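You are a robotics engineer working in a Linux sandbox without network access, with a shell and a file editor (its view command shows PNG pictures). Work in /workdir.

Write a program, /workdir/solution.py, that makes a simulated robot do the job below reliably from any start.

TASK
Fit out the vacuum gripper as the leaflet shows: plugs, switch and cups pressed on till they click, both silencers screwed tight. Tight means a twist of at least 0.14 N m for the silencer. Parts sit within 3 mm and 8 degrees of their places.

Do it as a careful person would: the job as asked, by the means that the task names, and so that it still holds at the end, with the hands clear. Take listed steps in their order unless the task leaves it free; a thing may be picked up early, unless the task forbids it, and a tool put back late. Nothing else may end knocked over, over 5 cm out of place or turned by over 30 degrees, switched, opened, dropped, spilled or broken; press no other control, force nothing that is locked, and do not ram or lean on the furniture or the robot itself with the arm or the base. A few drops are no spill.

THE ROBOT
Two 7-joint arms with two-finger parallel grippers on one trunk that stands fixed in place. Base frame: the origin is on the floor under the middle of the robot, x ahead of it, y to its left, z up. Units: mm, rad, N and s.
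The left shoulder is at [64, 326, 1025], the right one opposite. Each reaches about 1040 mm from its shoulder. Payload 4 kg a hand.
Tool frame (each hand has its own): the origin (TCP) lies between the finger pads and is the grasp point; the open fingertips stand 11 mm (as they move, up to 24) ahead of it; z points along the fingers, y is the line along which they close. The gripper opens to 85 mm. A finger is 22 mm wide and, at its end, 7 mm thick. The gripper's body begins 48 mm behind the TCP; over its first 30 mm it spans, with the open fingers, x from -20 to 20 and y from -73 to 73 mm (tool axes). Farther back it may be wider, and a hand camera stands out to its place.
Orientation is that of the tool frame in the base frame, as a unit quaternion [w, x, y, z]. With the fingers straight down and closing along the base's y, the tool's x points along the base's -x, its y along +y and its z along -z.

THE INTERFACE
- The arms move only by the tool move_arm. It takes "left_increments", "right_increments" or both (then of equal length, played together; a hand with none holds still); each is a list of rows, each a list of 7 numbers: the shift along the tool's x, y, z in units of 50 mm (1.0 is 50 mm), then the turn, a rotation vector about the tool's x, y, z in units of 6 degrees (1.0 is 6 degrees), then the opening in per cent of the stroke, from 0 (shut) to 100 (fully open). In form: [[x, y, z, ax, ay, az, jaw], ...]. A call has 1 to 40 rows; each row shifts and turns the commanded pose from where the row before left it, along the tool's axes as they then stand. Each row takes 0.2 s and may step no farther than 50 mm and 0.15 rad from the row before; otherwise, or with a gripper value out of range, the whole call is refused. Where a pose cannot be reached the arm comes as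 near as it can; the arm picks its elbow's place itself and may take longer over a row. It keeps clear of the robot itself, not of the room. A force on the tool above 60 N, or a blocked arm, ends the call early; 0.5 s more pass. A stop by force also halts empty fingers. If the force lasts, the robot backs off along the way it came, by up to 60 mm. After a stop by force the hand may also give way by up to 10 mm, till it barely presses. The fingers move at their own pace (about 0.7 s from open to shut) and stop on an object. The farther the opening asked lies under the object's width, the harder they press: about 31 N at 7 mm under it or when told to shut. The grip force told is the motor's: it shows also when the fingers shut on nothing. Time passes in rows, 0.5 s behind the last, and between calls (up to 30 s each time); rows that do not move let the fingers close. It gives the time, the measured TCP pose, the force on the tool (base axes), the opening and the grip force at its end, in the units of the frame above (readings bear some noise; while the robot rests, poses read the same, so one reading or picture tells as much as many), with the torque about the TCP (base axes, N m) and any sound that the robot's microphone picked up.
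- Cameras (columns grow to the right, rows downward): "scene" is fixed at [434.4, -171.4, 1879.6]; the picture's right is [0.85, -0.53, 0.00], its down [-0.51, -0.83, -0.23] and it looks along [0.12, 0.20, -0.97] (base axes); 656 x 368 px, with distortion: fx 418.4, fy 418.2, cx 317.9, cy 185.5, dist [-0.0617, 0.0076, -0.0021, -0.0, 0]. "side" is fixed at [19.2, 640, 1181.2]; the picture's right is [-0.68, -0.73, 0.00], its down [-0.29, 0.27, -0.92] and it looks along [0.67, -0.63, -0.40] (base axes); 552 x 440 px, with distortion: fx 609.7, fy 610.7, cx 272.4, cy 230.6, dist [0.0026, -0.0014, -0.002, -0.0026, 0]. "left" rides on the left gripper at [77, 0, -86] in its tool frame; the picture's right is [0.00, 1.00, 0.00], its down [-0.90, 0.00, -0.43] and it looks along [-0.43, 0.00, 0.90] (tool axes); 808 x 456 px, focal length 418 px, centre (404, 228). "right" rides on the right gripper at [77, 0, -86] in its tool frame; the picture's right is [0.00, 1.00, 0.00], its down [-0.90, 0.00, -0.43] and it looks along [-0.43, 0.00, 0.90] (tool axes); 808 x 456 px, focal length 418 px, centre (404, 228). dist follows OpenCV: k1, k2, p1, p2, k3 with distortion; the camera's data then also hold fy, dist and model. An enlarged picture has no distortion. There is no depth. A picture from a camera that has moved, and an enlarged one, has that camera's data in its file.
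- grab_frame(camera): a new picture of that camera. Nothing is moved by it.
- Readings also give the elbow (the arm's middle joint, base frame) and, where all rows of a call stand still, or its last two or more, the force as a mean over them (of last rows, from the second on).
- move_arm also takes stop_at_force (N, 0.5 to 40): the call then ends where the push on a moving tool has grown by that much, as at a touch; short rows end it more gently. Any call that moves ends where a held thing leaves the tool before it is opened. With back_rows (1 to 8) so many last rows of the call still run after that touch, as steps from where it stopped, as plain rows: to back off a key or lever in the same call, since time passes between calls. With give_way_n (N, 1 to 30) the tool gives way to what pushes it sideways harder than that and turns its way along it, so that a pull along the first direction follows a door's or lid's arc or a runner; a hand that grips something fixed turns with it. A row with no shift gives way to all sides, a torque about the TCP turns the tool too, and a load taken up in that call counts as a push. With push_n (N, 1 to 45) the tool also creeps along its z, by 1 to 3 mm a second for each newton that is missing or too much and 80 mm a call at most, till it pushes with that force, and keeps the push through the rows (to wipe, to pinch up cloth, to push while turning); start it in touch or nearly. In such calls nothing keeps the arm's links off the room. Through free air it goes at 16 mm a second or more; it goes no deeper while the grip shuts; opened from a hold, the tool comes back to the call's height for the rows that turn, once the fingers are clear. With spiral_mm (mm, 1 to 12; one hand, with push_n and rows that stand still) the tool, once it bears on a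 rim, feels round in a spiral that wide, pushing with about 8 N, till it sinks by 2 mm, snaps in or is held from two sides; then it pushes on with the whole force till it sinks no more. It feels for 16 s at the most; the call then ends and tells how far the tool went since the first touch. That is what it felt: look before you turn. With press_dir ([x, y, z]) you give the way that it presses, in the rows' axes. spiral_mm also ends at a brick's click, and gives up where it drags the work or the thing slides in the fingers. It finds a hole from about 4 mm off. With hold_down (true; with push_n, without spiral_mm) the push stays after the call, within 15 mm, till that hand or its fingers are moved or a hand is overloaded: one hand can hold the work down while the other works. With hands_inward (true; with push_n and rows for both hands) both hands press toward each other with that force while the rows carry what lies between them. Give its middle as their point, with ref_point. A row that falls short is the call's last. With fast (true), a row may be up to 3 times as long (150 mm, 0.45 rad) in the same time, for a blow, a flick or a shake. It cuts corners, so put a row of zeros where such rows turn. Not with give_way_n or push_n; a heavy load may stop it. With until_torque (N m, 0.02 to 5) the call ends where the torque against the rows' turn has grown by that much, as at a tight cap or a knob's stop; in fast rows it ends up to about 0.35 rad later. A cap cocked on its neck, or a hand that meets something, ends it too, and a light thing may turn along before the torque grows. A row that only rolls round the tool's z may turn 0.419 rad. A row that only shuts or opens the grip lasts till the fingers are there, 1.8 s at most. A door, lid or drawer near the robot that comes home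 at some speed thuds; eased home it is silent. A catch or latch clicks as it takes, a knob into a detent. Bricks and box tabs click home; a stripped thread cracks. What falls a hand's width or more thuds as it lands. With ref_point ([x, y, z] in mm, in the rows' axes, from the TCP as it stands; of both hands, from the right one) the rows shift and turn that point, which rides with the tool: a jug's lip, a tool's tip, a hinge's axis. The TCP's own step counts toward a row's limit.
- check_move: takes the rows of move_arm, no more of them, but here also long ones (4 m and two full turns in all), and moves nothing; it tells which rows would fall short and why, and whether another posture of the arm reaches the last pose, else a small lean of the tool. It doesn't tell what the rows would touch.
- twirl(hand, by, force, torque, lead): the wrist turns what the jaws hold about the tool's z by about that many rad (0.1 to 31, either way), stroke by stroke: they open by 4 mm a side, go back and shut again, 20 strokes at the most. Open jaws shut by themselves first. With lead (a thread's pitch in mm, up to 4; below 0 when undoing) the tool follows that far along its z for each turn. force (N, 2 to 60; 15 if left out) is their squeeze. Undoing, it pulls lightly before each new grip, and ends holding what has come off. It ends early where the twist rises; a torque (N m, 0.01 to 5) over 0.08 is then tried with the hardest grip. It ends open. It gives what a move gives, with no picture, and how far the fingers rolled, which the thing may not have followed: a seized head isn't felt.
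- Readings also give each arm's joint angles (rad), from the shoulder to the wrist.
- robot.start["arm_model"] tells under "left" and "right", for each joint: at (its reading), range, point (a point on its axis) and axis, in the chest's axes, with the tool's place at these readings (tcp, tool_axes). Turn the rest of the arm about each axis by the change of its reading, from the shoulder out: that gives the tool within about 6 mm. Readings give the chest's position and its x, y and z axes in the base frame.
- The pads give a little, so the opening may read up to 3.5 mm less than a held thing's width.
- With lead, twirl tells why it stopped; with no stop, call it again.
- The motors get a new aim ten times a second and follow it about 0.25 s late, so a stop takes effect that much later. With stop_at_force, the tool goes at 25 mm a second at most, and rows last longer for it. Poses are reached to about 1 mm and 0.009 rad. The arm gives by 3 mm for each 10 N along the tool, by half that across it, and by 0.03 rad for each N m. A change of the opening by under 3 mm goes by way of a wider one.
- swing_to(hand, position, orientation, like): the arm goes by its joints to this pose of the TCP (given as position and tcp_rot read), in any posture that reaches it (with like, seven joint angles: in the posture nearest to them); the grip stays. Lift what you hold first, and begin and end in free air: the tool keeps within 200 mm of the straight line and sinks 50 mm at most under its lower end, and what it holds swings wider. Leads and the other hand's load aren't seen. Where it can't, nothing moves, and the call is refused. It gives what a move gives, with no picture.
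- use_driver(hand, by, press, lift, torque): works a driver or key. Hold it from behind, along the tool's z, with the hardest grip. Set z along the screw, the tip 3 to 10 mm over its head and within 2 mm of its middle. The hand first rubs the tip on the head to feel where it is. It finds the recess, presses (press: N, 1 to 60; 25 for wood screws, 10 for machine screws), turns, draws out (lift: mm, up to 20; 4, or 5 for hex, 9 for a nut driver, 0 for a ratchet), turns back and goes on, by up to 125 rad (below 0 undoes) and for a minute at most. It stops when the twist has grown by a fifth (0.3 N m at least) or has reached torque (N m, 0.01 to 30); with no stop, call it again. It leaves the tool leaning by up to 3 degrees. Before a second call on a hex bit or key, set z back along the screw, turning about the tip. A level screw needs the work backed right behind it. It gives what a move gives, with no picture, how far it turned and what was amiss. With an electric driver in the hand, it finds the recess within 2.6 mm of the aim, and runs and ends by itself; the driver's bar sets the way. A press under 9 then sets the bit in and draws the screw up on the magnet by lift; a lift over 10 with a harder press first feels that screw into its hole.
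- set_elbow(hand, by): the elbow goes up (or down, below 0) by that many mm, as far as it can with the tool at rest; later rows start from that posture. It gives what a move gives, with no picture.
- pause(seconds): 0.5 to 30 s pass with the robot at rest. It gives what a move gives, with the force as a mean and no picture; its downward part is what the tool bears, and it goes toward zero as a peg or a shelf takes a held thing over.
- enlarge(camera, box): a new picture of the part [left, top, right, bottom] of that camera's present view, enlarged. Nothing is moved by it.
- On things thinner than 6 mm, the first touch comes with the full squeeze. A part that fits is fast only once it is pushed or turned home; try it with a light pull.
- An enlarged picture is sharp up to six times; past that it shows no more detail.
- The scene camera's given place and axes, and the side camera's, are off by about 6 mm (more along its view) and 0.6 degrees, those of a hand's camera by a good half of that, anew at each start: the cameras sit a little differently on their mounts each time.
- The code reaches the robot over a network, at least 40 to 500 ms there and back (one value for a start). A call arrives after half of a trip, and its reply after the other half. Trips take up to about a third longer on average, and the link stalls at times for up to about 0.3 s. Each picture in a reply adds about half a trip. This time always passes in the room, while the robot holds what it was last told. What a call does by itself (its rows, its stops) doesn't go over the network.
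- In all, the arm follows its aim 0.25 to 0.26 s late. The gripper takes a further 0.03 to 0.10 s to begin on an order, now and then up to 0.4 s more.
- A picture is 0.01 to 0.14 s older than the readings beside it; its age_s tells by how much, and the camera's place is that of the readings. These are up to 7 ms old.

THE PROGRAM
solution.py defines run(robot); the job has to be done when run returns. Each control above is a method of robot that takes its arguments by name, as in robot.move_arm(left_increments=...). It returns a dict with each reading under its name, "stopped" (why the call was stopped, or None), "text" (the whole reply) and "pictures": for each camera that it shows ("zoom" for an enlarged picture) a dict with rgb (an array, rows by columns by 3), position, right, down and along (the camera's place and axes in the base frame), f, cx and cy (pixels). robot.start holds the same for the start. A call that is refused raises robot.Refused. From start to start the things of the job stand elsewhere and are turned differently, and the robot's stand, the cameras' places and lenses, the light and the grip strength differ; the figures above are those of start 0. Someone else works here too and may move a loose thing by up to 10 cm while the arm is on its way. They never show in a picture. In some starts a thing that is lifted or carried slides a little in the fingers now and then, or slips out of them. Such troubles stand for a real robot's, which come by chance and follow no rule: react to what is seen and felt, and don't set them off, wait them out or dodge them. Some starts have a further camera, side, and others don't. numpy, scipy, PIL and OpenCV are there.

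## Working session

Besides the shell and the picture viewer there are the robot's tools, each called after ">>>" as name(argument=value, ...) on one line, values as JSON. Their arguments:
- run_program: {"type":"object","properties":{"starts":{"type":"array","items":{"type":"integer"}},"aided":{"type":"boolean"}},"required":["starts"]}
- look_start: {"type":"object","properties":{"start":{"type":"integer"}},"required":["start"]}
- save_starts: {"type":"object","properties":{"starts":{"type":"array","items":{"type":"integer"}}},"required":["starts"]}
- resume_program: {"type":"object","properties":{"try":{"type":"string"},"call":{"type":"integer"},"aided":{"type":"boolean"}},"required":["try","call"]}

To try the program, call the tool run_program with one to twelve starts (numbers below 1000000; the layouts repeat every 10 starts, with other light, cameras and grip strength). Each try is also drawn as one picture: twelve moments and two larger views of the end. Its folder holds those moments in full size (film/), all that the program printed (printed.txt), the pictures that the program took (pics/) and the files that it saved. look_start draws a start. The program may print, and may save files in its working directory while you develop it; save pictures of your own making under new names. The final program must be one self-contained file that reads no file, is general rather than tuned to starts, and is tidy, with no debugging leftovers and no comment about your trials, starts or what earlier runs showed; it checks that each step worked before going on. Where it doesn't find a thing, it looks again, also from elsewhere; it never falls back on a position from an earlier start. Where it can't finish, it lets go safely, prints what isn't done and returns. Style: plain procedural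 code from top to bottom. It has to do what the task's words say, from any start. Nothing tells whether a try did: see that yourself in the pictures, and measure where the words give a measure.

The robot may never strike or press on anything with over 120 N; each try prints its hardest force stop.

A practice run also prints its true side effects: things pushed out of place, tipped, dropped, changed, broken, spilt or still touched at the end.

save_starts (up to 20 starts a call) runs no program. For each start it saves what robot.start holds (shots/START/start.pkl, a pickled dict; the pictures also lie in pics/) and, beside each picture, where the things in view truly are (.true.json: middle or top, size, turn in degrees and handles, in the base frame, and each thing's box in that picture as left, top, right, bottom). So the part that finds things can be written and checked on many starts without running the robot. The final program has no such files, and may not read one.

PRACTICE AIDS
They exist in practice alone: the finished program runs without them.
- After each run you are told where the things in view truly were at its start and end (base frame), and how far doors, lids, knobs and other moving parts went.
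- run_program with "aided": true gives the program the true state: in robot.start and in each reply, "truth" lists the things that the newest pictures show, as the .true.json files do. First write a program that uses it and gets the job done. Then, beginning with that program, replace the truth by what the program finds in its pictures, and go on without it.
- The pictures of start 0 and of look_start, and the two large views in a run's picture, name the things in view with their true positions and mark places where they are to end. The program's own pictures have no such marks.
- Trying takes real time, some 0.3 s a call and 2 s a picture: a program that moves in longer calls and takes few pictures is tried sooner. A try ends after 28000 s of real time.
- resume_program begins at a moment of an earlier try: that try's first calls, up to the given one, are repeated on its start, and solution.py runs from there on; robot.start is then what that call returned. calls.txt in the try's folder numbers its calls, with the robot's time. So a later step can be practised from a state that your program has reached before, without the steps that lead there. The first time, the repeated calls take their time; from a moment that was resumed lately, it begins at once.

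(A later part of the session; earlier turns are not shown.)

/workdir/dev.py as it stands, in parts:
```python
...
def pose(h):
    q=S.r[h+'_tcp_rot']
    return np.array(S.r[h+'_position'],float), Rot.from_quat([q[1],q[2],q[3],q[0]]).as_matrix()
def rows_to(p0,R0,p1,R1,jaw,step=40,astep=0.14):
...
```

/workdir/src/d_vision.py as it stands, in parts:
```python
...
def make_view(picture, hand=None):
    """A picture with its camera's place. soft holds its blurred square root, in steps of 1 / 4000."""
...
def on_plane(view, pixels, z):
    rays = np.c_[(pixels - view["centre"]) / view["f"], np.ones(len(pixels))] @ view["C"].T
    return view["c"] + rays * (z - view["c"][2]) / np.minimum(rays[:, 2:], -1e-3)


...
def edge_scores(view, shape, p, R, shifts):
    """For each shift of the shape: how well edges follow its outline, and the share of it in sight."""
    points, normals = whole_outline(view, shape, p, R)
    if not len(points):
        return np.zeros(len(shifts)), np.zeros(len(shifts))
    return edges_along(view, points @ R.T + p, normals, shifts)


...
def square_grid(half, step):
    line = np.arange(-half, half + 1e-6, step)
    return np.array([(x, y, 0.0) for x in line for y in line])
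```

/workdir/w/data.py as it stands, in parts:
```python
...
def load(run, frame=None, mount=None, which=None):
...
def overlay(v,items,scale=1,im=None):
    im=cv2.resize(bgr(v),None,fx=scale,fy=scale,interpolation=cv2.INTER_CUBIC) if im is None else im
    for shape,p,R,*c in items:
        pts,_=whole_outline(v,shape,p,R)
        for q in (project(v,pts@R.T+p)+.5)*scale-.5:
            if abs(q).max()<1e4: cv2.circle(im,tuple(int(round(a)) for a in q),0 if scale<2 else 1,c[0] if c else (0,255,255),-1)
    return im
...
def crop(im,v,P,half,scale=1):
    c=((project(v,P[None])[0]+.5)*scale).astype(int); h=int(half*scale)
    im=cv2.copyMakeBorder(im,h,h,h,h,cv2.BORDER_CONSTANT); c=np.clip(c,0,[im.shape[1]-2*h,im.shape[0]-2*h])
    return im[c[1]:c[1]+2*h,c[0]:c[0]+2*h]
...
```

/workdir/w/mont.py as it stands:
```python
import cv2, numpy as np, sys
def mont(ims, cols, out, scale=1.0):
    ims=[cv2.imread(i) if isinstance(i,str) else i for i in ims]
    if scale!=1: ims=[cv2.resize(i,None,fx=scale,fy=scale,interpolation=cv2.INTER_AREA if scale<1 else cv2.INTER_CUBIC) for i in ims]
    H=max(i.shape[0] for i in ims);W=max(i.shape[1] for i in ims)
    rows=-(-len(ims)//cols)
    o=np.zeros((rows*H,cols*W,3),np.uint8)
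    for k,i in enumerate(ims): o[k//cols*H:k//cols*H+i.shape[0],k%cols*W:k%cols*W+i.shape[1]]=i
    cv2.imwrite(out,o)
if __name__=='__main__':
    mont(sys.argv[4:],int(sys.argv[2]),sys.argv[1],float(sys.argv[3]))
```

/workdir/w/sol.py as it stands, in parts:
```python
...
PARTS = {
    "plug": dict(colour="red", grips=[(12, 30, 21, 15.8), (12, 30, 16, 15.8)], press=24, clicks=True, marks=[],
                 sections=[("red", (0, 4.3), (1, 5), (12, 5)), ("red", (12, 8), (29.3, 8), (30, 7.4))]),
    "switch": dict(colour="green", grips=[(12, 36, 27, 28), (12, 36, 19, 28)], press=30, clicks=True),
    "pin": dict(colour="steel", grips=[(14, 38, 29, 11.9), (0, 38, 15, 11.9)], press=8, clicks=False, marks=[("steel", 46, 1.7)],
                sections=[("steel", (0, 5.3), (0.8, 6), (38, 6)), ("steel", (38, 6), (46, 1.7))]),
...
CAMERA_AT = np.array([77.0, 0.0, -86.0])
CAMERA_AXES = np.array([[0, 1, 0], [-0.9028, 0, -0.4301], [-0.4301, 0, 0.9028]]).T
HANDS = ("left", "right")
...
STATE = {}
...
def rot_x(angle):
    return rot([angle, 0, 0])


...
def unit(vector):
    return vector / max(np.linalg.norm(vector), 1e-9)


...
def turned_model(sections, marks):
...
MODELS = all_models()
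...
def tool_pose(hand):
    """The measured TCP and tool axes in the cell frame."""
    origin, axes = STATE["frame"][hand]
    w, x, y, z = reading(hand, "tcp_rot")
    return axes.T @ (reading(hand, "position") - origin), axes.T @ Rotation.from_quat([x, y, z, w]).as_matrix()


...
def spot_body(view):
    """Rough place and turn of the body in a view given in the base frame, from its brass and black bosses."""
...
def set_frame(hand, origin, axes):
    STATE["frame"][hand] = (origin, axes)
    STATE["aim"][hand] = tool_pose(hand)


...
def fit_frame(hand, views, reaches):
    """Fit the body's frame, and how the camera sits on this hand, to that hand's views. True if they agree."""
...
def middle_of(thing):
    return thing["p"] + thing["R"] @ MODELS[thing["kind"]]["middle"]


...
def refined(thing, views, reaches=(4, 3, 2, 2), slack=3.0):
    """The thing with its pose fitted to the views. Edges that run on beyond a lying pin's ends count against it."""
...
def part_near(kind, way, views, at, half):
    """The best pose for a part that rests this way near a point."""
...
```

View /workdir/w/o.png

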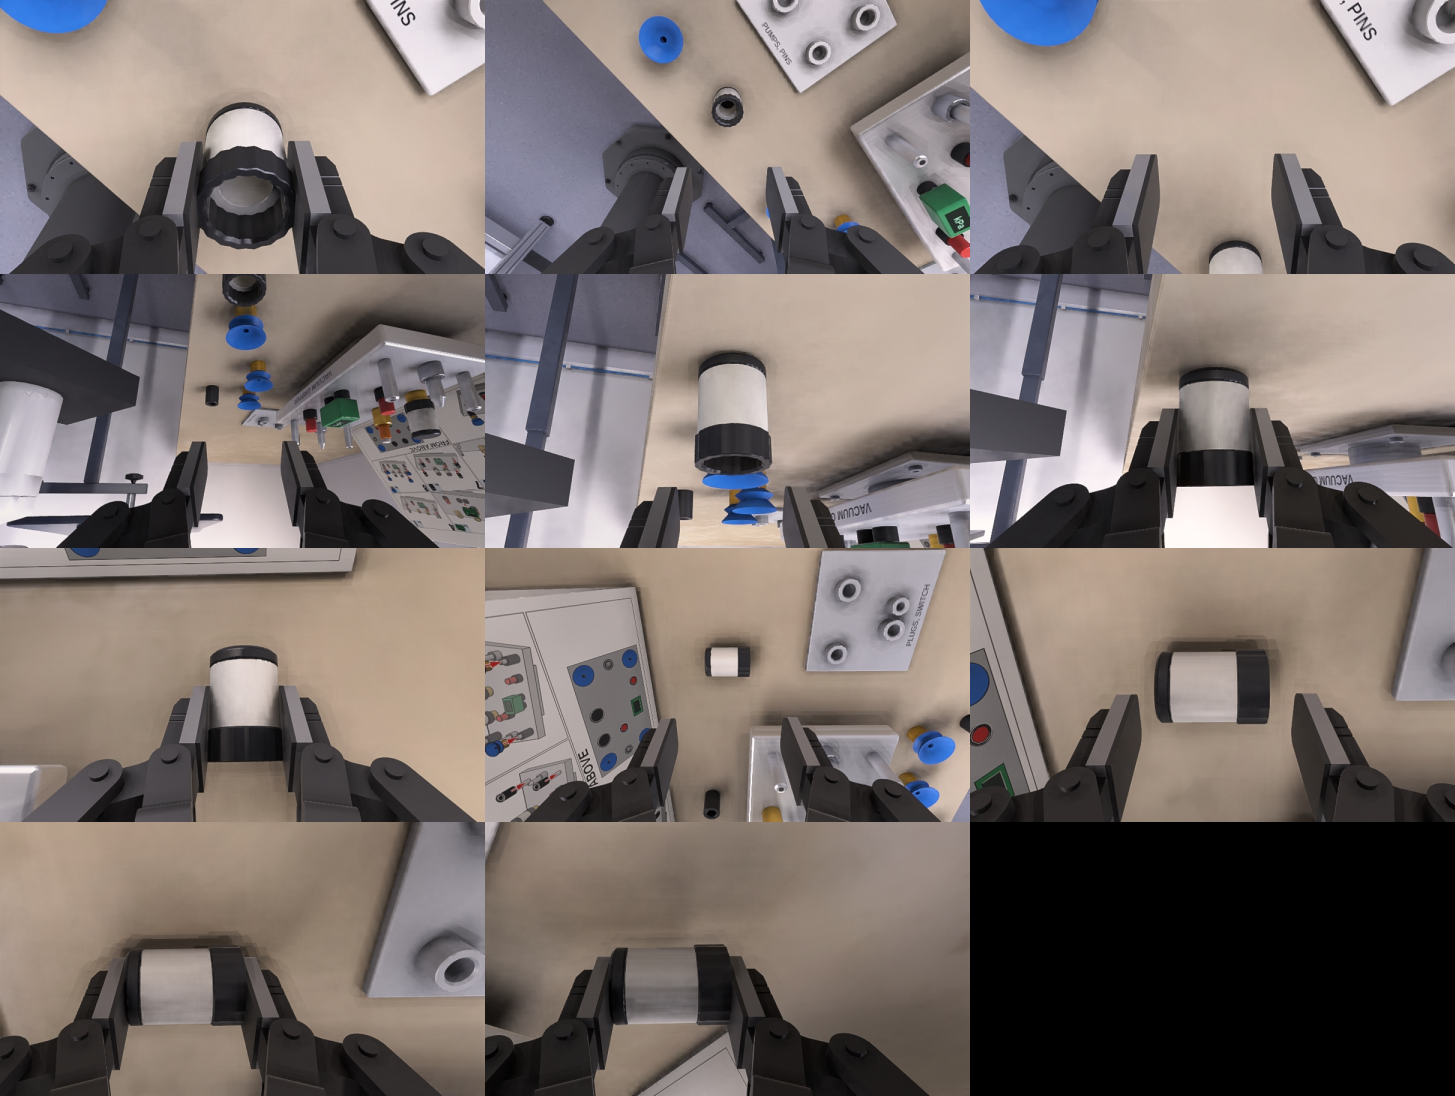

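View /workdir/w/o2.png

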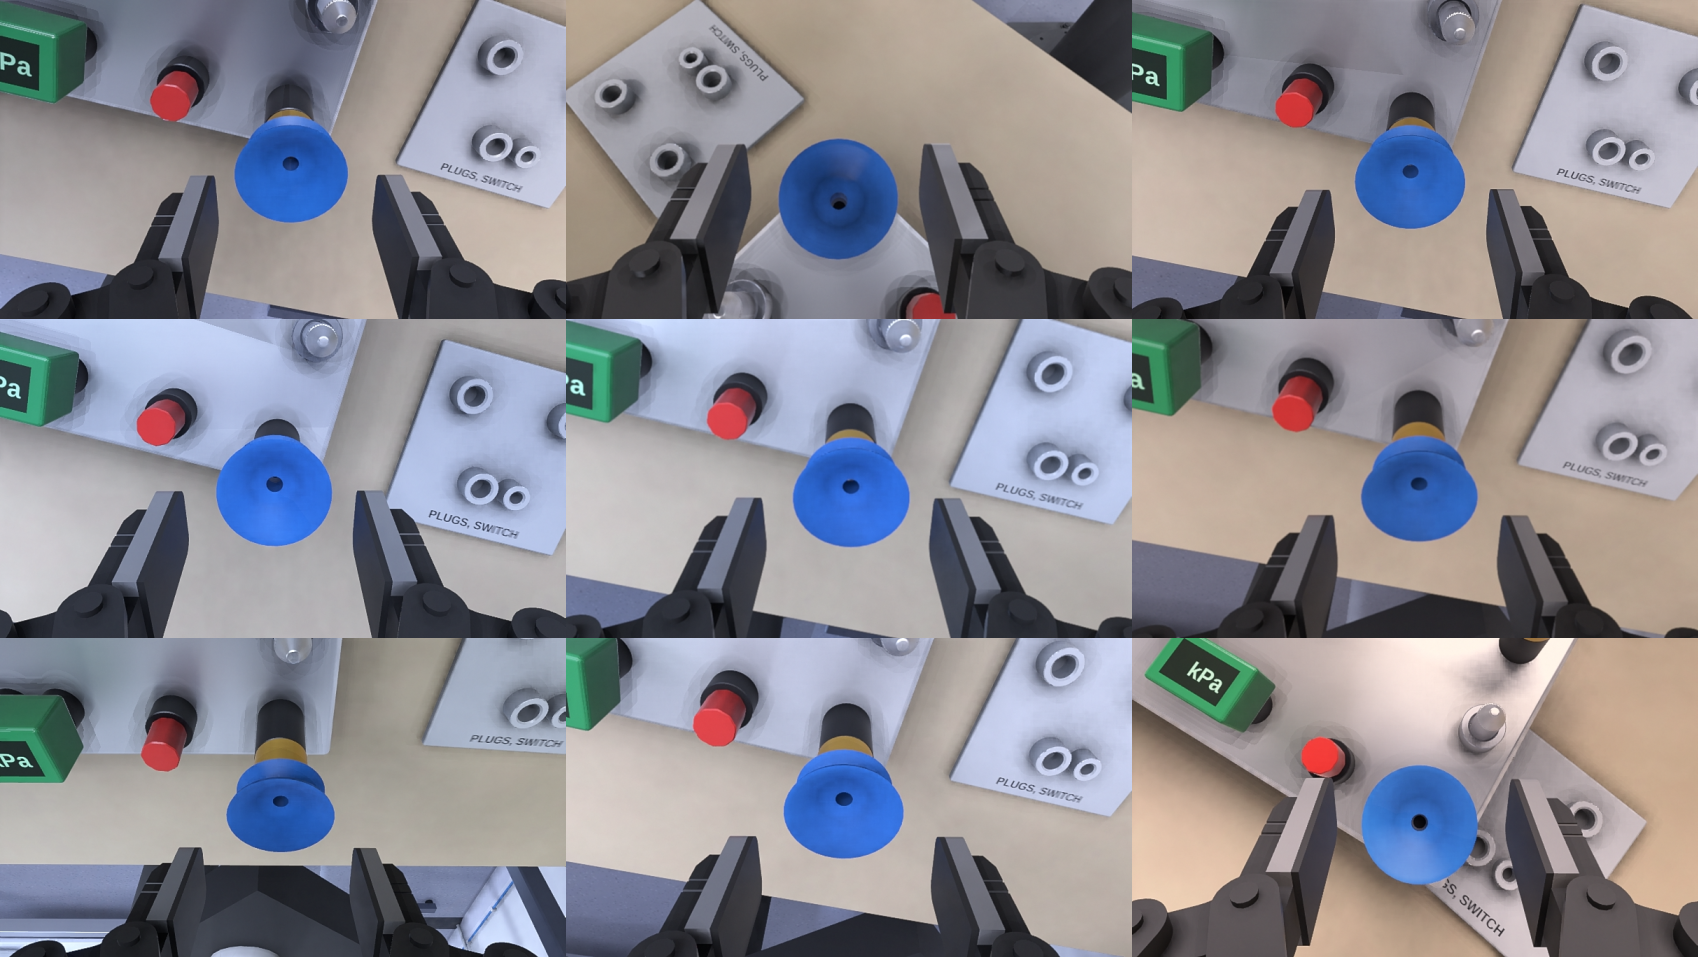

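```bash
cd /workdir && cat w/data.py; cat src/dev_tail.py; cat w/drop.py; cat w/key.sh; cat runs/023_start209/pics/422_zoom.json; cat w/mkresume.py
```

```text
import sys; sys.path.insert(0,'/workdir/w')
import sol
from sol import *
import pickle,time,os
from mont import mont
np.set_printoptions(precision=2, suppress=True, linewidth=200)
STATE['allowance']=0
def load(run, frame=None, mount=None, which=None):
    d=pickle.load(open(f'/workdir/runs/{run}/log.pkl','rb'))
    STATE.update(frame=frame or d['frame'], mount=mount or d['mount'], things=[], missed=[], held=None, busy=None, jaw=dict.fromkeys(HANDS,85.))
    views=[]
    for k,e in enumerate(d['log']):
        if which is not None and k not in which: views.append(None); continue
        STATE['readings']=e['readings']
        v=make_view({**e['picture'],'rgb':cv2.imdecode(e['picture']['rgb'],1)},e['hand']); v['entry']=e; v['id']=k; v['rgb']=cv2.imdecode(e['picture']['rgb'],1)
        if not e['hand']: place_camera(v,STATE['frame']['right'],np.zeros(6))
        views.append(v)
    return d,views
def bgr(v): return np.ascontiguousarray(v['rgb'][...,::-1])
def overlay(v,items,scale=1,im=None):
    im=cv2.resize(bgr(v),None,fx=scale,fy=scale,interpolation=cv2.INTER_CUBIC) if im is None else im
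    for shape,p,R,*c in items:
        pts,_=whole_outline(v,shape,p,R)
        for q in (project(v,pts@R.T+p)+.5)*scale-.5:
            if abs(q).max()<1e4: cv2.circle(im,tuple(int(round(a)) for a in q),0 if scale<2 else 1,c[0] if c else (0,255,255),-1)
    return im
def rectify(v,x0,x1,y0,y1,z,s):
    X,Y=np.meshgrid(np.arange(x0,x1,1/s),np.arange(y1,y0,-1/s))
    return cv2.remap(bgr(v),project(v,np.dstack([X,Y,np.full_like(X,z)])).astype(np.float32),None,cv2.INTER_CUBIC)
def load11(i):
    fr,mo=pickle.load(open('/workdir/w/cal011.pkl','rb'))[i]
    if i not in (0,2,3): fr['left']=fr['right']
    return load(f'011_start{i}',fr,mo)
def grid(im,x0,x1,y0,y1,s,step):
    for x in range(int(np.ceil(x0/step))*step,int(x1),step):
        cv2.line(im,(int((x-x0)*s),0),(int((x-x0)*s),8),(0,0,255),1); cv2.putText(im,str(x),(int((x-x0)*s)+2,18),0,.35,(0,0,255))
    for y in range(int(np.ceil(y0/step))*step,int(y1),step):
        cv2.line(im,(0,int((y1-y)*s)),(8,int((y1-y)*s)),(0,0,255),1); cv2.putText(im,str(y),(10,int((y1-y)*s)+4),0,.35,(0,0,255))
    return im
def ray(v,px): return unit(v['C']@np.r_[(np.array(px)-v['centre'])/v['f'],1])
def tri(lines):
    A=sum(np.eye(3)-np.outer(d,d) for c,d in lines); b=sum((np.eye(3)-np.outer(d,d))@c for c,d in lines)
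    P=np.linalg.solve(A,b); return P,max(np.linalg.norm(np.cross(P-c,d)) for c,d in lines)
NAMES={'plug':'plug','switch':'switch','pin':'pin','cartridge':'cartridge','silencer':'silencer','sleeve':'sleeve','cup':'cup'}
def truth(d,which=None):
    o,A=STATE['frame']['right']; out=[]
    for e in (d['log'] if which is None else [d['log'][k] for k in which]):
        for t in e['readings'].get('truth',[]):
            k=[n for n in NAMES if n in t['name']]
            if not k or 'centre' not in t: continue
            c=A.T@(np.array(t['centre'])-o)
            if not any(u['kind']==k[0] and np.linalg.norm(u['c']-c)<5 for u in out): out.append(dict(kind=k[0],c=c,tilt=t.get('tilt'),foot=t['foot_top_z'][0]-790,yaw=t['yaw']))
    return out
def LOG(run): return pickle.load(open(f'/workdir/runs/{run}/log.pkl','rb'))
def at_view(d,k):
    e=d['log'][k]
    STATE.update(frame=e['frame'],mount=e['mount'],readings=e['readings'],things=[dict({"in_seat":t["mounted"]},**t) for t in e["things"]],held=None,missed=[],busy=e['busy'],hands=e['hands'],jaw=dict.fromkeys(HANDS,85.),fresh=False)
    if e['held']:
        STATE['held']=[t for t in STATE['things'] if t['kind']==e['held']['kind'] and np.allclose(t['p'],e['held']['p'])][0]
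    v=make_view({**e['picture'],'rgb':cv2.imdecode(e['picture']['rgb'],1)},e['hand']); v['entry']=e; v['id']=k; v['rgb']=cv2.imdecode(e['picture']['rgb'],1)
    return v
def crop(im,v,P,half,scale=1):
    c=((project(v,P[None])[0]+.5)*scale).astype(int); h=int(half*scale)
    im=cv2.copyMakeBorder(im,h,h,h,h,cv2.BORDER_CONSTANT); c=np.clip(c,0,[im.shape[1]-2*h,im.shape[0]-2*h])
    return im[c[1]:c[1]+2*h,c[0]:c[0]+2*h]
def first_holds(d):
    return [k for k,e in enumerate(d['log']) if e['held'] and not d['log'][k-1]['held']]


# ================= DEV ONLY =================
import pickle, time, traceback
np.set_printoptions(precision=2, suppress=True, linewidth=200)
DEVLOG = []
TRACE = []
def tr(*a):
    TRACE.append(' '.join(str(x) for x in a).replace('np.float64', ''))
def note(*a):
    tr('>>', *a)
def short(R): return 'y%.0f l%.0f' % (np.degrees(np.arctan2(R[0, 1], -R[1, 1])), np.degrees(np.arcsin(np.clip(R[2, 0], -1, 1))))
_call = call
CAP = [3700]
class Capped(BaseException): pass
def call(control, **kw):
    if STATE['readings']['t'] - STATE['robot'].start['t'] + 0.3 * STATE.get('n', 0) * (STATE['robot'].start['t'] == 0) > CAP[0]: raise Capped('time cap')
    try:
        r = _call(control, **kw)
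    except Exception as e:
        tr('  !!', control, 'refused', str(e)[:300]); raise
    STATE['n'] = STATE.get('n', 0) + 1
    if control in ('move_arm', 'swing_to', 'twirl', 'set_elbow'):
        h = kw.get('hand') or ('left' if 'left_increments' in kw else 'right')
        p, R = tool_pose(h); A = STATE['frame'][h][1]
        o = {k: v for k, v in kw.items() if 'increments' not in k and k not in ('hand', 'position', 'orientation', 'like', 'press_dir')}
        e = {k: (v[:110] if isinstance(v, str) else v) for k, v in r.items() if v is not None and not k.startswith(('left_', 'right_', 'chest', 'text', 'pictures', 'truth', 'stopped in', 'stops so')) and 'allow' not in k and k != 't'}
        if 'stopped' in e: e['stopped'] = e['stopped'].replace('stopped in ', '').replace('the force on the tool changed by as much as was asked', 'TOUCH').split('; the comm')[0]
        extra = ' dq %s' % np.round(np.array(r[h + '_joint angles']) - kw['like'], 2) if control == 'swing_to' else ' F %s T %s' % (np.round(A.T @ r[h + '_ft_force'], 1), np.round(A.T @ r[h + '_wrist_torque'], 2))
        tr('  #%d t%.1f %s %s' % (STATE['n'], r['t'], control[:2], h[0]), np.round(p, 1), short(R), 'op', r[h + '_opening'], 'g%.0f' % r[h + '_finger_force'], extra, o or '', e or '')
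    elif r.get('heard'): tr('  heard', r['heard'])
    return r
_make_view = make_view
def make_view(picture, hand=None):
    v = _make_view(picture, hand)
    v['id'] = len(DEVLOG)
    tr('  view', v['id'], 'call', STATE.get('n'))
    DEVLOG.append(dict(picture={**picture, 'rgb': cv2.imencode('.jpg', picture['rgb'], [cv2.IMWRITE_JPEG_QUALITY, 97, cv2.IMWRITE_JPEG_SAMPLING_FACTOR, cv2.IMWRITE_JPEG_SAMPLING_FACTOR_444])[1]}, hand=hand, n=STATE.get('n'), frame=dict(STATE['frame']), mount=dict(STATE['mount']),
                       readings={k: x for k, x in STATE['readings'].items() if k.startswith(('left_', 'right_')) or k in ('t', 'truth')},
                       things=[dict(t) for t in STATE['things']], held=STATE['held'] and dict(STATE['held']), busy=STATE['busy'], hands=list(STATE['hands'])))
    return v
def true_near(kind, p, hand):
    o, A = STATE['frame'][hand]; best = None
    for t in STATE['readings'].get('truth') or []:
        if kind in t['name'] and 'centre' in t:
            c = A.T @ (np.array(t['centre']) - o)
            if best is None or np.linalg.norm(c - p) < np.linalg.norm(best[0] - p): best = (c, t.get('tilt'))
    return '' if best is None else 'TRUE-EST %s tilt %s' % (np.round(best[0] - p, 1), best[1])
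def wrap(name, after):
    f = globals()[name]
    def g(*a, **k):
        before = STATE.get('held') and dict(STATE['held'])
        r = f(*a, **k)
        try: after(r, before, *a, **k)
        except Exception: tr(traceback.format_exc())
        return r
    globals()[name] = g
_fit_edges = fit_edges
def fit_edges(shape, views, arrange, spread, reaches, x=None):
    x, met = _fit_edges(shape, views, arrange, spread, reaches, x)
    STATE['met'] = met
    if len(spread) == 10: tr('  calib', len(views), x, 'met %.2f' % met)
    return x, met
_refined = refined
def refined(*a, **k):
    STATE['last'] = _refined(*a, **k); return STATE['last']
_scores = scores
def scores(*a, **k):
    STATE['lastscores'] = _scores(*a, **k); return STATE['lastscores']
wrap('spot_body', lambda r, b, v: tr('  spot', r[0], r[1]))
wrap('find_things', lambda r, b, v: note('things', len(v), 'views; missing', {k: missing(k) for k in PARTS if missing(k)}, ' '.join('%s%s%s:%.2f' % (t['kind'][:3], t['p'][:2].round().astype(int), '' if t['R'][2, 2] > .9 else 'L', merit(t)) for t in STATE['things'] if not t['mounted'])))
wrap('plan_step', lambda r, b, kind, seat: note('PLAN call', STATE['n'], kind, seat, r and (r['thing']['kind'], r['thing']['p'].round(), r['hand'], r['grip']['family'], r['grip']['hold'][0].round(1), 'c%.1f' % r['cost'], 'seat' if r['to_seat'] else 'STAGE %s' % r['goal'][0].round())))
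wrap('found_again', lambda r, b, v, t, c: note('found', r, t['kind'], t['p'].round(1), 'score %.2f sight %.2f' % (STATE['last']['score'], STATE['last']['sight']), true_near(t['kind'], middle_of(t), v['hand'])))
wrap('neighbours_stay', lambda r, b, v, t: r or note('NEIGHBOUR MOVED', STATE['lastscores'][0].max(), STATE['lastscores'][1].mean()))
def _mh(r, b, hand, v, **k):
    t = STATE['held']; p, R = held_pose(hand, t['hold']); p0, R0 = held_pose(hand, b['hold'])
    sc = [edges_along(shrunk(v, 1.5), e['edges'][0] @ v['C'].T + v['c'], e['edges'][1], np.zeros((1, 3)))[0][0] if len(e['edges'][0]) >= 20 else -1 for e in (b, t)]
    d = t['hold'][0] - b['hold'][0]
    note('hold n%d %.2f' % (len(b['edges'][0]), sc[0]), true_near(t['kind'], p0 + R0 @ MODELS[t['kind']]['middle'], hand), *(('SLID %.2f' % sc[1], d.round(1), 'turn %.1f' % np.degrees(rotvec(t['hold'][1] @ b['hold'][1].T))[1], true_near(t['kind'], p + R @ MODELS[t['kind']]['middle'], hand)) if d.any() else ()))
wrap('check_hold', _mh)
wrap('body_shift', lambda r, b, *a: note('shift', r[:2], 'met %.2f' % STATE['met']))
wrap('press_home', lambda r, b, hand, p, R, depth: note('home', r, 'depth', depth, 'off', (tool_pose(hand)[0] - p).round(1), STATE['sounds']))
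wrap('height_in_seat', lambda r, b, hand, kind, seat, d: note('rise', r, 'score %.2f' % STATE['lastscores'][0].max(), true_near(kind, seat + MODELS[kind]['middle'], hand)))
wrap('twist', lambda r, b, *a: tr('     twist %.3f' % r))
wrap('plan_strokes', lambda r, b, t: note('STROKES call', STATE['n'], r and (r['hand'], r['grip']['family'], r['grip']['hold'][0].round(1), r['sweep'])))
wrap('screw_tight', lambda r, b, t: note('SCREWED', r, t['p']))
wrap('still_held', lambda r, b, h: r or not b or note('LOST', b['kind']))
wrap('caught', lambda r, b, h: note('caught', r))
wrap('pick', lambda r, b, p: r or note('PICK FAILED'))
wrap('travel', lambda r, b, *a: r or note('TRAVEL FAILED'))
def snapshot():
    STATE['snaps'].append((STATE['n'], pickle.dumps({k: v for k, v in STATE.items() if k not in ('robot', 'snaps', 'doubts', 'readings', 'last', 'lastscores')})))
_fit_part = fit_part
def fit_part(*a):
    snapshot(); return _fit_part(*a)
_screw = screw_tight
def screw_tight(*a):
    snapshot(); return _screw(*a)
def loud(name):
    f = globals()[name]
    def g(*a):
        try: return f(*a)
        except Exception:
            print(traceback.format_exc()[-1500:]); tr(traceback.format_exc()); raise
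    globals()[name] = g
loud('do_job'); loud('wind_up')
_run = run
def run(robot):
    t0 = time.process_time()
    STATE['snaps'] = []
    try:
        _run(robot)
    except (Exception, Capped):
        print(traceback.format_exc()[-1500:]); tr(traceback.format_exc())
    finally:
        print('cpu %.0f calls %d views %d t %.0f' % (time.process_time() - t0, STATE.get('n', 0), len(DEVLOG), STATE['readings']['t']), {k: sum(k in x for x in TRACE) for k in ('PLAN call', 'STAGE', 'LOST', 'SLID', 'FAILED', 'NEIGHBOUR', '>> things', 'spiral_mm', 'home None', 'home part') if any(k in x for x in TRACE)})
        open('trace.txt', 'w').write('\n'.join(TRACE) + '\n')
        pickle.dump(dict(log=DEVLOG, frame=STATE['frame'], mount=STATE['mount'], snaps=STATE['snaps']), open('log.pkl', 'wb'))

# test only: let go of the part somewhere on its way, to exercise the recovery
_swing = swing
RNG = []
CAP[0] = 4200
def swing(hand, p, R):
    if not RNG: RNG.append(np.random.default_rng(int(STATE['robot'].start['pictures']['scene']['rgb'].sum()) % 100000))
    held = STATE['held']
    if held and holding(hand) and RNG[0].random() < 0.22:
        start, q = joints(hand, *tool_pose(hand)), joints(hand, p, R)
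        if _swing(hand, *arm_places(hand, start + RNG[0].random() * (q - start))[1:]):
            note('TEST DROP', held['kind'], held_pose(hand, held['hold'])[0].round())
            set_jaw(hand, held['width'] + 8); set_jaw(hand, 0)
        return False
    return _swing(hand, p, R)
#!/bin/bash
# key events of a run, compact
grep -n '>>\|Error\|refused' /workdir/runs/$1/trace.txt | grep -v 'found True\|>> shift' | sed 's/array//g; s/TRUE-EST/T/g; s/  */ /g; s/\[ /[/g; s/hold score/hold/; s/>> //' | cut -c1-${2:-170}
{"position": [662.0, -329.3, 898.3], "right": [0.7055, -0.7087, -0.0048], "down": [-0.6383, -0.6383, 0.4302], "along": [-0.308, -0.3004, -0.9027], "f": 646.5, "cx": 402.5, "cy": 178.5, "age_s": 0.083}# usage: mkresume.py run n [body.py]  -> w/exp.py
import sys,pickle,base64,zlib
run,n=sys.argv[1],int(sys.argv[2])
d=pickle.load(open(f'/workdir/runs/{run}/log.pkl','rb'))
s=[b for k,b in d['snaps'] if k==n][-1]
body=open(sys.argv[3]).read() if len(sys.argv)>3 else '''
def _run(robot):
    restore(robot)
    work(list(STEPS[sum(t['mounted'] for t in STATE['things']):]))
'''
open('/workdir/w/exp.py','w').write('''
def restore(robot):
    import base64, zlib
    STATE.update(missed=[], doubts=[])
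    STATE.update(pickle.loads(zlib.decompress(base64.b64decode(%r))))
    STATE.update(robot=robot, readings=dict(robot.start))
'''%base64.b64encode(zlib.compress(s))+body)
```

```bash
cd /workdir && cat > w/fin.py <<'E'
# loader for runs of the final build (pictures and their camera data only)
from data import *
import json,glob
def pic(run,name):
    b=f'/workdir/runs/{run}/pics/{name}'
    j=json.load(open(b+'.json')); j['rgb']=cv2.imread(b+'.png')[...,::-1].copy(); return j
def names(run): return sorted((os.path.basename(f)[:-4] for f in glob.glob(f'/workdir/runs/{run}/pics/*.png')),key=lambda n:int(n.split('_')[0]))
def fview(run,name,hand,opening=85):
    j=pic(run,name)
    u,_,vt=np.linalg.svd(np.stack([j['right'],j['down'],j['along']],1)@CAMERA_AXES.T); R=u@vt
    x,y,z,w=Rotation.from_matrix(R).as_quat()
    STATE['readings']={hand+'_position':np.array(j['position'])-R@CAMERA_AT,hand+'_tcp_rot':[w,x,y,z],hand+'_opening':opening}
    v=make_view(j,hand); v['rgb']=j['rgb']; v['name']=name; return v
def setup(run):
    STATE.update(things=[],missed=[],held=None,busy=None,aim={},frame={},mount=dict.fromkeys(HANDS,np.zeros(6)),jaw=dict.fromkeys(HANDS,85.),fresh=False)
    f=f'/workdir/w/cal_{run}.pkl'
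    if os.path.exists(f): STATE.update(pickle.load(open(f,'rb'))); return
    _,o,A=spot_body(make_view(pic(run,'000_scene'))); hands=[]
    for h in HANDS: STATE['frame'][h]=(o,A)
    for h in HANDS:
        ns=[n for n in names(run) if n.endswith(h) and not n.startswith('000')][:4]; views=[]
        for n in ns:
            views.append(fview(run,n,h))
            if len(views)==1:
                (origin,axes),shifts=STATE['frame'][h],square_grid(30,1.5)
                trials=[(edge_scores(views[0],MODELS['body']['shape'],np.zeros(3),R,shifts)[0],R) for R in map(rot_z,np.radians(np.arange(-6,7)))]
                score,R=max(trials,key=lambda t:t[0].max()); set_frame(h,origin+axes@shifts[score.argmax()],axes@R)
            ok=fit_frame(h,views,(6,4,3,2) if len(views)==1 else (14,10,7,5,3,2,2))
        if ns: hands.append(h); assert ok
    STATE['hands']=hands
    pickle.dump({k:STATE[k] for k in ('frame','mount','hands')},open(f,'wb'))
def hand_of(run,name):
    h='right'
    for n in names(run):
        if n.split('_')[1] in HANDS: h=n.split('_')[1]
        if n==name: return h
E
cat > w/u1.py <<'E'
from fin import *
# sequence of picture kinds per run, to spot re-surveys and repeated attempts
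for s in sys.argv[1:]:
    ns=[n for n in names(s) if not n.startswith('000')]
    print(s,''.join(('z' if 'zoom' in n else ' '+n.split('_')[0]+n.split('_')[1][0].upper() if i==0 or 'zoom' in ns[i-1] or 'zoom' in ns[min(i+1,len(ns)-1)] else n.split('_')[1][0].upper()) for i,n in enumerate(ns)))
E
cd w && python3 u1.py 023_start20{0..9}
```

```text
023_start200  010RRRRLLLLLLLRRR 071Rz 079RLLRRRRRRRRRR 130Rzzz 158Lzzzz 204Rzzz 227Rzzzz 258Rzzz 279Rzzz 302Rzzzz 346Lzzzz 376Lzzzz 416Lzzzz 449Lzzzz 479Lzzzzzz 609Lzzzzzz 732Lzzzz 761Rzzzz 798Rzzzz 828Lzzzz 860Lzzzz 893Rzzzz 930Lzzzz 970Rzzzz
023_start201  010RRRRRRRRRR 052Rz 060RRRRRR 083Rz 091RRRRRR 113Rzzzz 149Rzzzz 177Rzzzz 204Rzzzz 232Rzzzz 261Rzzzz 290Rzzzz 317Rzzzzzz 395Rzzzzzz 468Rzzzz 501Rzzzz 529Rzzzz 556Rzzz 572RRRRRR 592Rzzzz 619Rzzzz 655Rzzzz 684Rzzz 700RRRRRR 719Rzzzz 748Rzzz 774Rzzzz
023_start202  009RRRRLLLLLLLRRR 071Rzzzz 100Rzzzz 141Rzzz 163Rzzzz 191Lzzzz 220Lzzzz 256Lzzzz 287Lzzzz 317Lzzzzzz 429Rzzzzzz 546Lzzzz 576Rzzzz 607Lzzzz 634Rzzzz 668Lzzzz 699Rzzzz 723Rzzzz 751Rzzzz
023_start203  009RRRRLLLLLLRRRR 068Rzzzz 105Rzzzz 134Rzzzz 168Rzzzz 196Rzzzz 226Rzzzz 255Rzzzz 281Rzzzzzz 389Rzzzzzz 491Lzzzz 525Rzzzz 553Rzzzz 581Rzzzz 610Rzzzz 642Rzzzz 671Rzzzz 706Rzzzz
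023_start204  010RRRRRRRRRR 053Rz 061RRRRRRRRRRRRR 111Rzzzz 145Rzzz 168Rzzz 191Rzzzz 219Rzzzz 247Rzzzz 280Rzz 294RRRRRR 314Rzzz 333RRRRRRRRRRRRR 377Rzzz 398Rzzz 420Rzzzz 448Rzzzz 474Rzzzz 511Rzzz 525RRRRRR 545Rzzz 559RRRRRR 578Rzzzzzz 667Rzzz 689Rzzzzzz 782Rzzzz 816Rzzzz 852Rzzzz 882Rzzzz 914Rzzzz 955Rzzzz 989Rzzzz 1016Rzzzz
023_start205  010RRRRRRRRRR 053Rzzzz 081Rzzzz 108Rzzzz 146Rzzzz 174Rzzz 198R 202Rzzz 224Rz 232Rzzz 254Rzzz 276Rzzzz 306Rzzzz 335Rzzz 357Rzzz 380Rzzzz 409Rzzzzzz 495Rzzzzzz 575Rzzzz 603Rzzzz 634Rzzzz 659Rzzzz 692Rzzzz 722Rzzzz 758Rzzzz 789Rzzzz
023_start206  010RRRRRRRRRR 051Rzzzz 087Rzzzz 119Rzzz 141Rz 148RRRRRRRRRRRRR 192Rzzz 214Rzzzz 243Rzzzz 271Rzzzz 298Rzzzz 327Rzzzz 354Rzzzzzz 428Rzzzzzz 502Rzzzz 531Rzzzz 566Rzzzz 592Rzzzz 617Rzzzz 645Rzzzz 678Rzzzz 708Rzzzz
023_start207  010RRRRRRRRRR 052Rzzzz 080Rzzzz 109Rz 116RRRRRRRRRRRRR 162Rzzz 184Rzzz 207Rzzzz 243Rzzzz 271Rzzzz 301Rzzzz 330Rzzzz 359Rzzzzzz 436Rzzzzzz 509Rzzzz 539Rzzzz 567Rzzzz 603Rzzzz 629Rzzzz 657Rzzzz 681Rzzzz 702Rzzzz
023_start208  010RRRRRRRRRR 052Rzzzz 083Rzzzz 119Rzzz 143Rzzzz 180Rzzzz 211Rzzzz 242Rzzzz 281Rzzzz 310Rzzzzzz 392Rzzz 410RRRRRR 430Rzzzzzz 505Rzzzz 541Rzzzz 581Rzzzz 625Rzzzz 657Rzzzz 693Rz 699RRRRRR 719Rzzzz 745Rzzzz 782Rzzzz
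023_start209  010RRRRRRRRRR 052Rzzzz 085Rzzzz 124Rzzzz 162Rzzzz 190Rzzzz 220Rzzzz 251Rzzzz 278Rzzzzzz 362Rzzz 377RRRRRRRRRRRRR 420Rzzzzz 477Rzzzzz 534Rzzzzz 588Rzzzzz 643Rzzzzz 696Rzzzzz 748Rzzzzz 802Rzzzzz 855Rzz 863RRRRRRRRRRRRR 904Rzzz 927Rzzz
```

```bash
cd /workdir && cat > w/u2.py <<'E'
from fin import *
cases={200:[479,609],201:[317,395],202:[317,429],203:[281,389],204:[511,578,689],205:[409,495],206:[354,428],207:[359,436],208:[310,392,430],209:[278,362,420,477,534,588,643,696,748,802,904]}
base=MODELS['silencer']
def model(marks):
    m=turned_model(PARTS['silencer']['sections'],marks); m['points']=base['points']; m['middle']=base['middle']; return m
variants=[base,model([('black',0,11.7)])]
ims=[]
for s,ks in cases.items():
    run=f'023_start{s}'; setup(run); ns=names(run)
    for k in ks:
        i=[j for j,n in enumerate(ns) if n.startswith('%03d_'%k)][0]; h=ns[i].split('_')[1]
        v=fview(run,ns[i+1],h,41); p,R=tool_pose(h); w=fview(run,ns[i],h,41)
        MODELS['silencer']=base
        at=on_plane(v,np.array([[404,228.]]),-28)[0]
        t=max((part_near('silencer',way,[v],at,25) for way in (np.eye(3),rot_x(np.pi))),key=lambda t:t['score'])
        out=[]
        for m in variants:
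            MODELS['silencer']=m
            for view in (w,v):
                r=[part_near('silencer',way,[view],middle_of(t),6) for way in (np.eye(3),rot_x(np.pi))]
                r=[refined(x,[view],(6,4,3,2)) for x in r]
                out.append('%.2f/%.2f (%+.2f)'%(r[0]['score'],r[1]['score'],r[1]['score']-r[0]['score']))
        print(s,k,' | '.join(out),'cos %.2f'%unit(v['c']-middle_of(t))[2])
        if s==209 and k in (278,420,477,588,802,904):
            ims.append(crop(overlay(v,[(m['shape'],r[1]['p'],r[1]['R'])],2),v,middle_of(t),130,2))
mont(ims,3,'o.png')
E
cd w && time python3 u2.py
```

```text
200 479 0.80/0.70 (-0.10) | 0.77/0.52 (-0.25) | 0.80/0.54 (-0.26) | 0.77/0.32 (-0.45) cos 0.97
200 609 0.78/0.65 (-0.12) | 0.74/0.49 (-0.25) | 0.78/0.52 (-0.25) | 0.74/0.42 (-0.33) cos 0.97
201 317 0.74/0.57 (-0.17) | 0.78/0.40 (-0.38) | 0.74/0.50 (-0.24) | 0.78/0.37 (-0.41) cos 0.93
201 395 0.69/0.35 (-0.33) | 0.75/0.33 (-0.42) | 0.69/0.33 (-0.35) | 0.75/0.22 (-0.52) cos 0.70
202 317 0.78/0.67 (-0.11) | 0.78/0.56 (-0.22) | 0.78/0.52 (-0.26) | 0.78/0.44 (-0.34) cos 0.97
202 429 0.82/0.72 (-0.10) | 0.83/0.42 (-0.41) | 0.82/0.53 (-0.29) | 0.83/0.37 (-0.46) cos 0.97
203 281 0.65/0.62 (-0.03) | 0.77/0.44 (-0.33) | 0.65/0.49 (-0.15) | 0.77/0.31 (-0.46) cos 0.97
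203 389 0.77/0.39 (-0.37) | 0.77/0.20 (-0.57) | 0.77/0.33 (-0.44) | 0.77/0.16 (-0.61) cos 0.35
204 511 0.75/0.65 (-0.11) | 0.78/0.45 (-0.33) | 0.75/0.54 (-0.21) | 0.78/0.40 (-0.38) cos 0.93
204 578 0.20/0.03 (-0.17) | 0.12/0.05 (-0.07) | 0.20/0.05 (-0.16) | 0.12/0.04 (-0.08) cos 0.34
204 689 0.13/0.10 (-0.02) | 0.11/0.10 (-0.01) | 0.13/0.10 (-0.03) | 0.11/0.06 (-0.05) cos 0.98
205 409 0.84/0.68 (-0.17) | 0.84/0.45 (-0.40) | 0.84/0.56 (-0.29) | 0.84/0.35 (-0.50) cos 0.88
205 495 0.85/0.61 (-0.24) | 0.86/0.33 (-0.53) | 0.85/0.50 (-0.35) | 0.86/0.29 (-0.57) cos 0.88
206 354 0.86/0.59 (-0.27) | 0.84/0.40 (-0.43) | 0.86/0.47 (-0.39) | 0.84/0.35 (-0.49) cos 0.88
206 428 0.85/0.61 (-0.24) | 0.81/0.38 (-0.43) | 0.85/0.47 (-0.38) | 0.81/0.35 (-0.45) cos 0.88
207 359 0.81/0.59 (-0.22) | 0.79/0.38 (-0.41) | 0.81/0.44 (-0.37) | 0.79/0.29 (-0.50) cos 0.88
207 436 0.82/0.62 (-0.20) | 0.84/0.38 (-0.46) | 0.82/0.46 (-0.36) | 0.84/0.32 (-0.52) cos 0.88
208 310 0.78/0.52 (-0.26) | 0.79/0.39 (-0.41) | 0.78/0.47 (-0.32) | 0.79/0.33 (-0.46) cos 0.86
208 392 0.87/0.61 (-0.26) | 0.84/0.37 (-0.47) | 0.87/0.44 (-0.43) | 0.84/0.31 (-0.53) cos 0.86
208 430 0.86/0.60 (-0.26) | 0.82/0.29 (-0.53) | 0.86/0.48 (-0.38) | 0.82/0.27 (-0.55) cos 0.87
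209 278 0.80/0.53 (-0.27) | 0.81/0.31 (-0.50) | 0.80/0.43 (-0.36) | 0.81/0.32 (-0.49) cos 0.87
209 362 0.83/0.61 (-0.22) | 0.82/0.33 (-0.49) | 0.83/0.47 (-0.36) | 0.82/0.31 (-0.51) cos 0.87
209 420 0.41/0.64 (+0.23) | 0.31/0.76 (+0.45) | 0.41/0.56 (+0.16) | 0.31/0.60 (+0.29) cos 0.87
209 477 0.49/0.77 (+0.29) | 0.43/0.73 (+0.30) | 0.49/0.63 (+0.14) | 0.43/0.67 (+0.24) cos 0.87
209 534 0.43/0.54 (+0.12) | 0.44/0.74 (+0.30) | 0.43/0.34 (-0.09) | 0.44/0.57 (+0.13) cos 0.87
209 588 0.45/0.78 (+0.33) | 0.46/0.74 (+0.28) | 0.45/0.66 (+0.21) | 0.46/0.68 (+0.22) cos 0.87
209 643 0.38/0.66 (+0.27) | 0.40/0.61 (+0.21) | 0.38/0.51 (+0.13) | 0.40/0.55 (+0.15) cos 0.88
209 696 0.49/0.71 (+0.22) | 0.29/0.64 (+0.35) | 0.49/0.62 (+0.13) | 0.29/0.63 (+0.34) cos 0.87
209 748 0.44/0.75 (+0.31) | 0.42/0.58 (+0.16) | 0.44/0.56 (+0.12) | 0.42/0.55 (+0.13) cos 0.87
209 802 0.46/0.84 (+0.37) | 0.44/0.68 (+0.24) | 0.46/0.63 (+0.17) | 0.44/0.69 (+0.25) cos 0.88
209 904 0.55/0.74 (+0.19) | 0.27/0.76 (+0.49) | 0.55/0.66 (+0.10) | 0.27/0.73 (+0.46) cos 0.42
real	0m25.666s
user	0m21.055s
sys	0m1.128s
```

View /workdir/w/o.png

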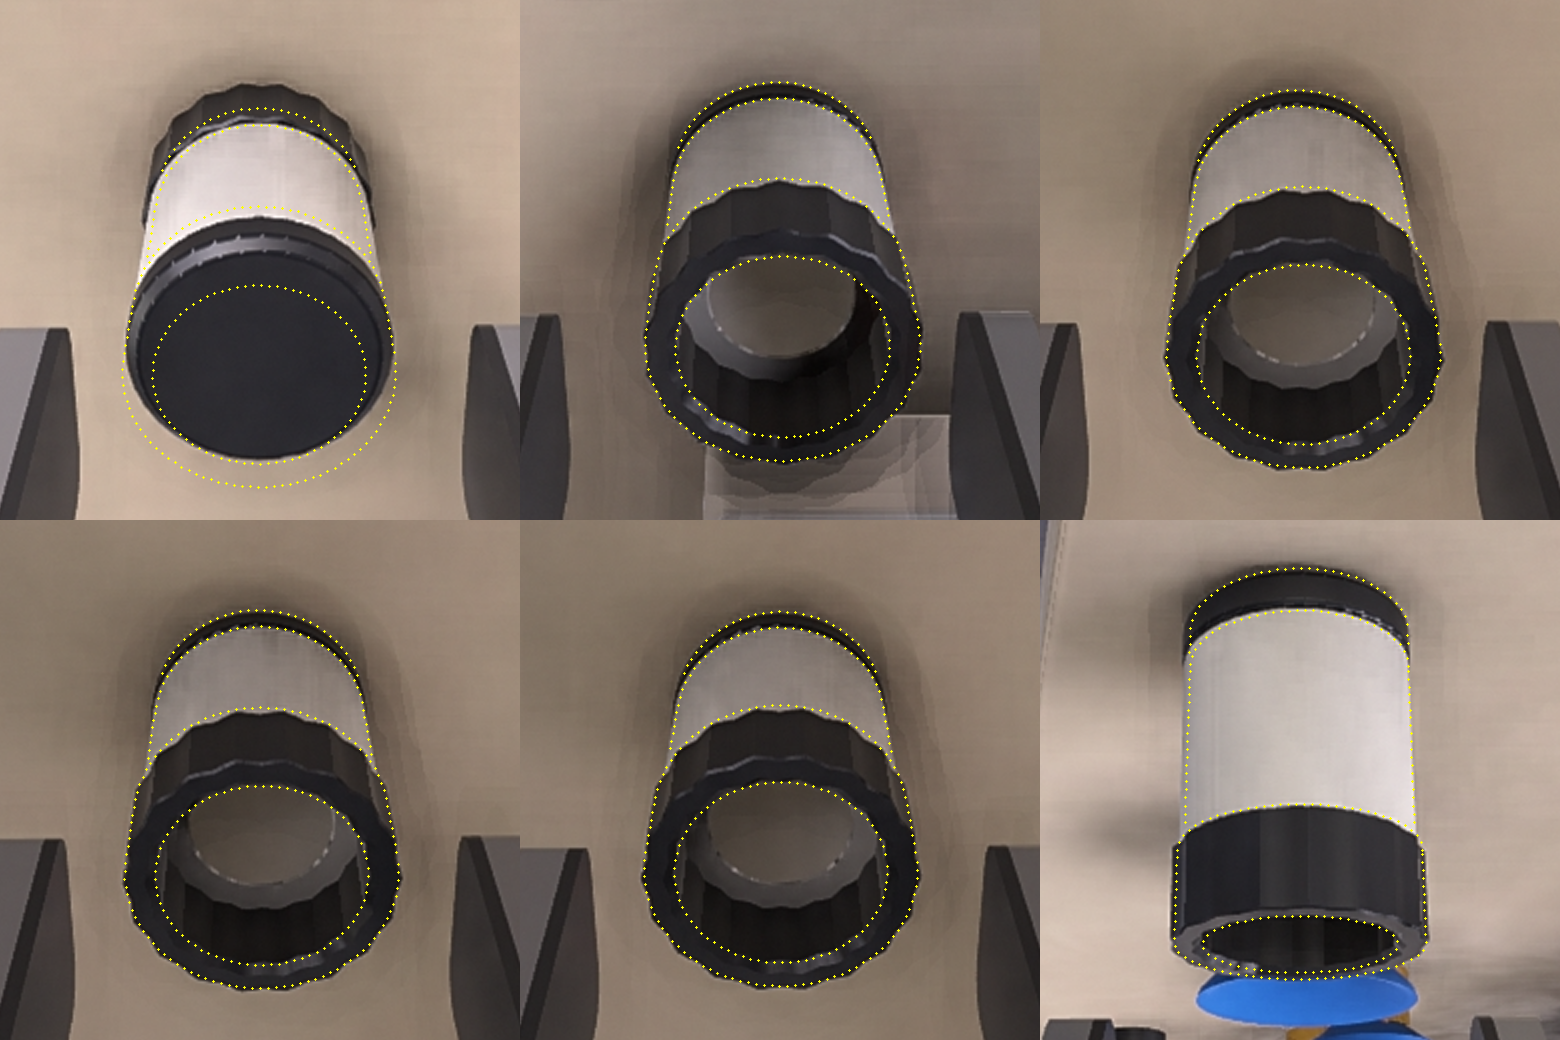

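```bash
cd /workdir && cat > w/u3.py <<'E'
from fin import *
# usage: u3.py cols scale run:first:count ...
ims=[]
for a in sys.argv[3:]:
    run,k,c=a.split(':'); ns=names(run); i=[j for j,n in enumerate(ns) if int(n.split('_')[0])==int(k)][0]
    for n in ns[i:i+int(c)]:
        im=cv2.imread(f'/workdir/runs/{run}/pics/{n}.png'); cv2.putText(im,run[-3:]+' '+n,(8,30),0,1,(0,255,255),2); ims.append(im)
mont(ims,int(sys.argv[1]),'/workdir/w/o.png',float(sys.argv[2]))
E
cd w && r=023_start; python3 u3.py 4 0.5 ${r}200:71:2 ${r}201:52:2 ${r}201:83:2 ${r}204:53:2 ${r}206:141:2 ${r}207:109:2 ${r}208:693:2 ${r}205:224:2 ${r}201:556:5 ${r}204:280:3
```

```text
(no output)
```

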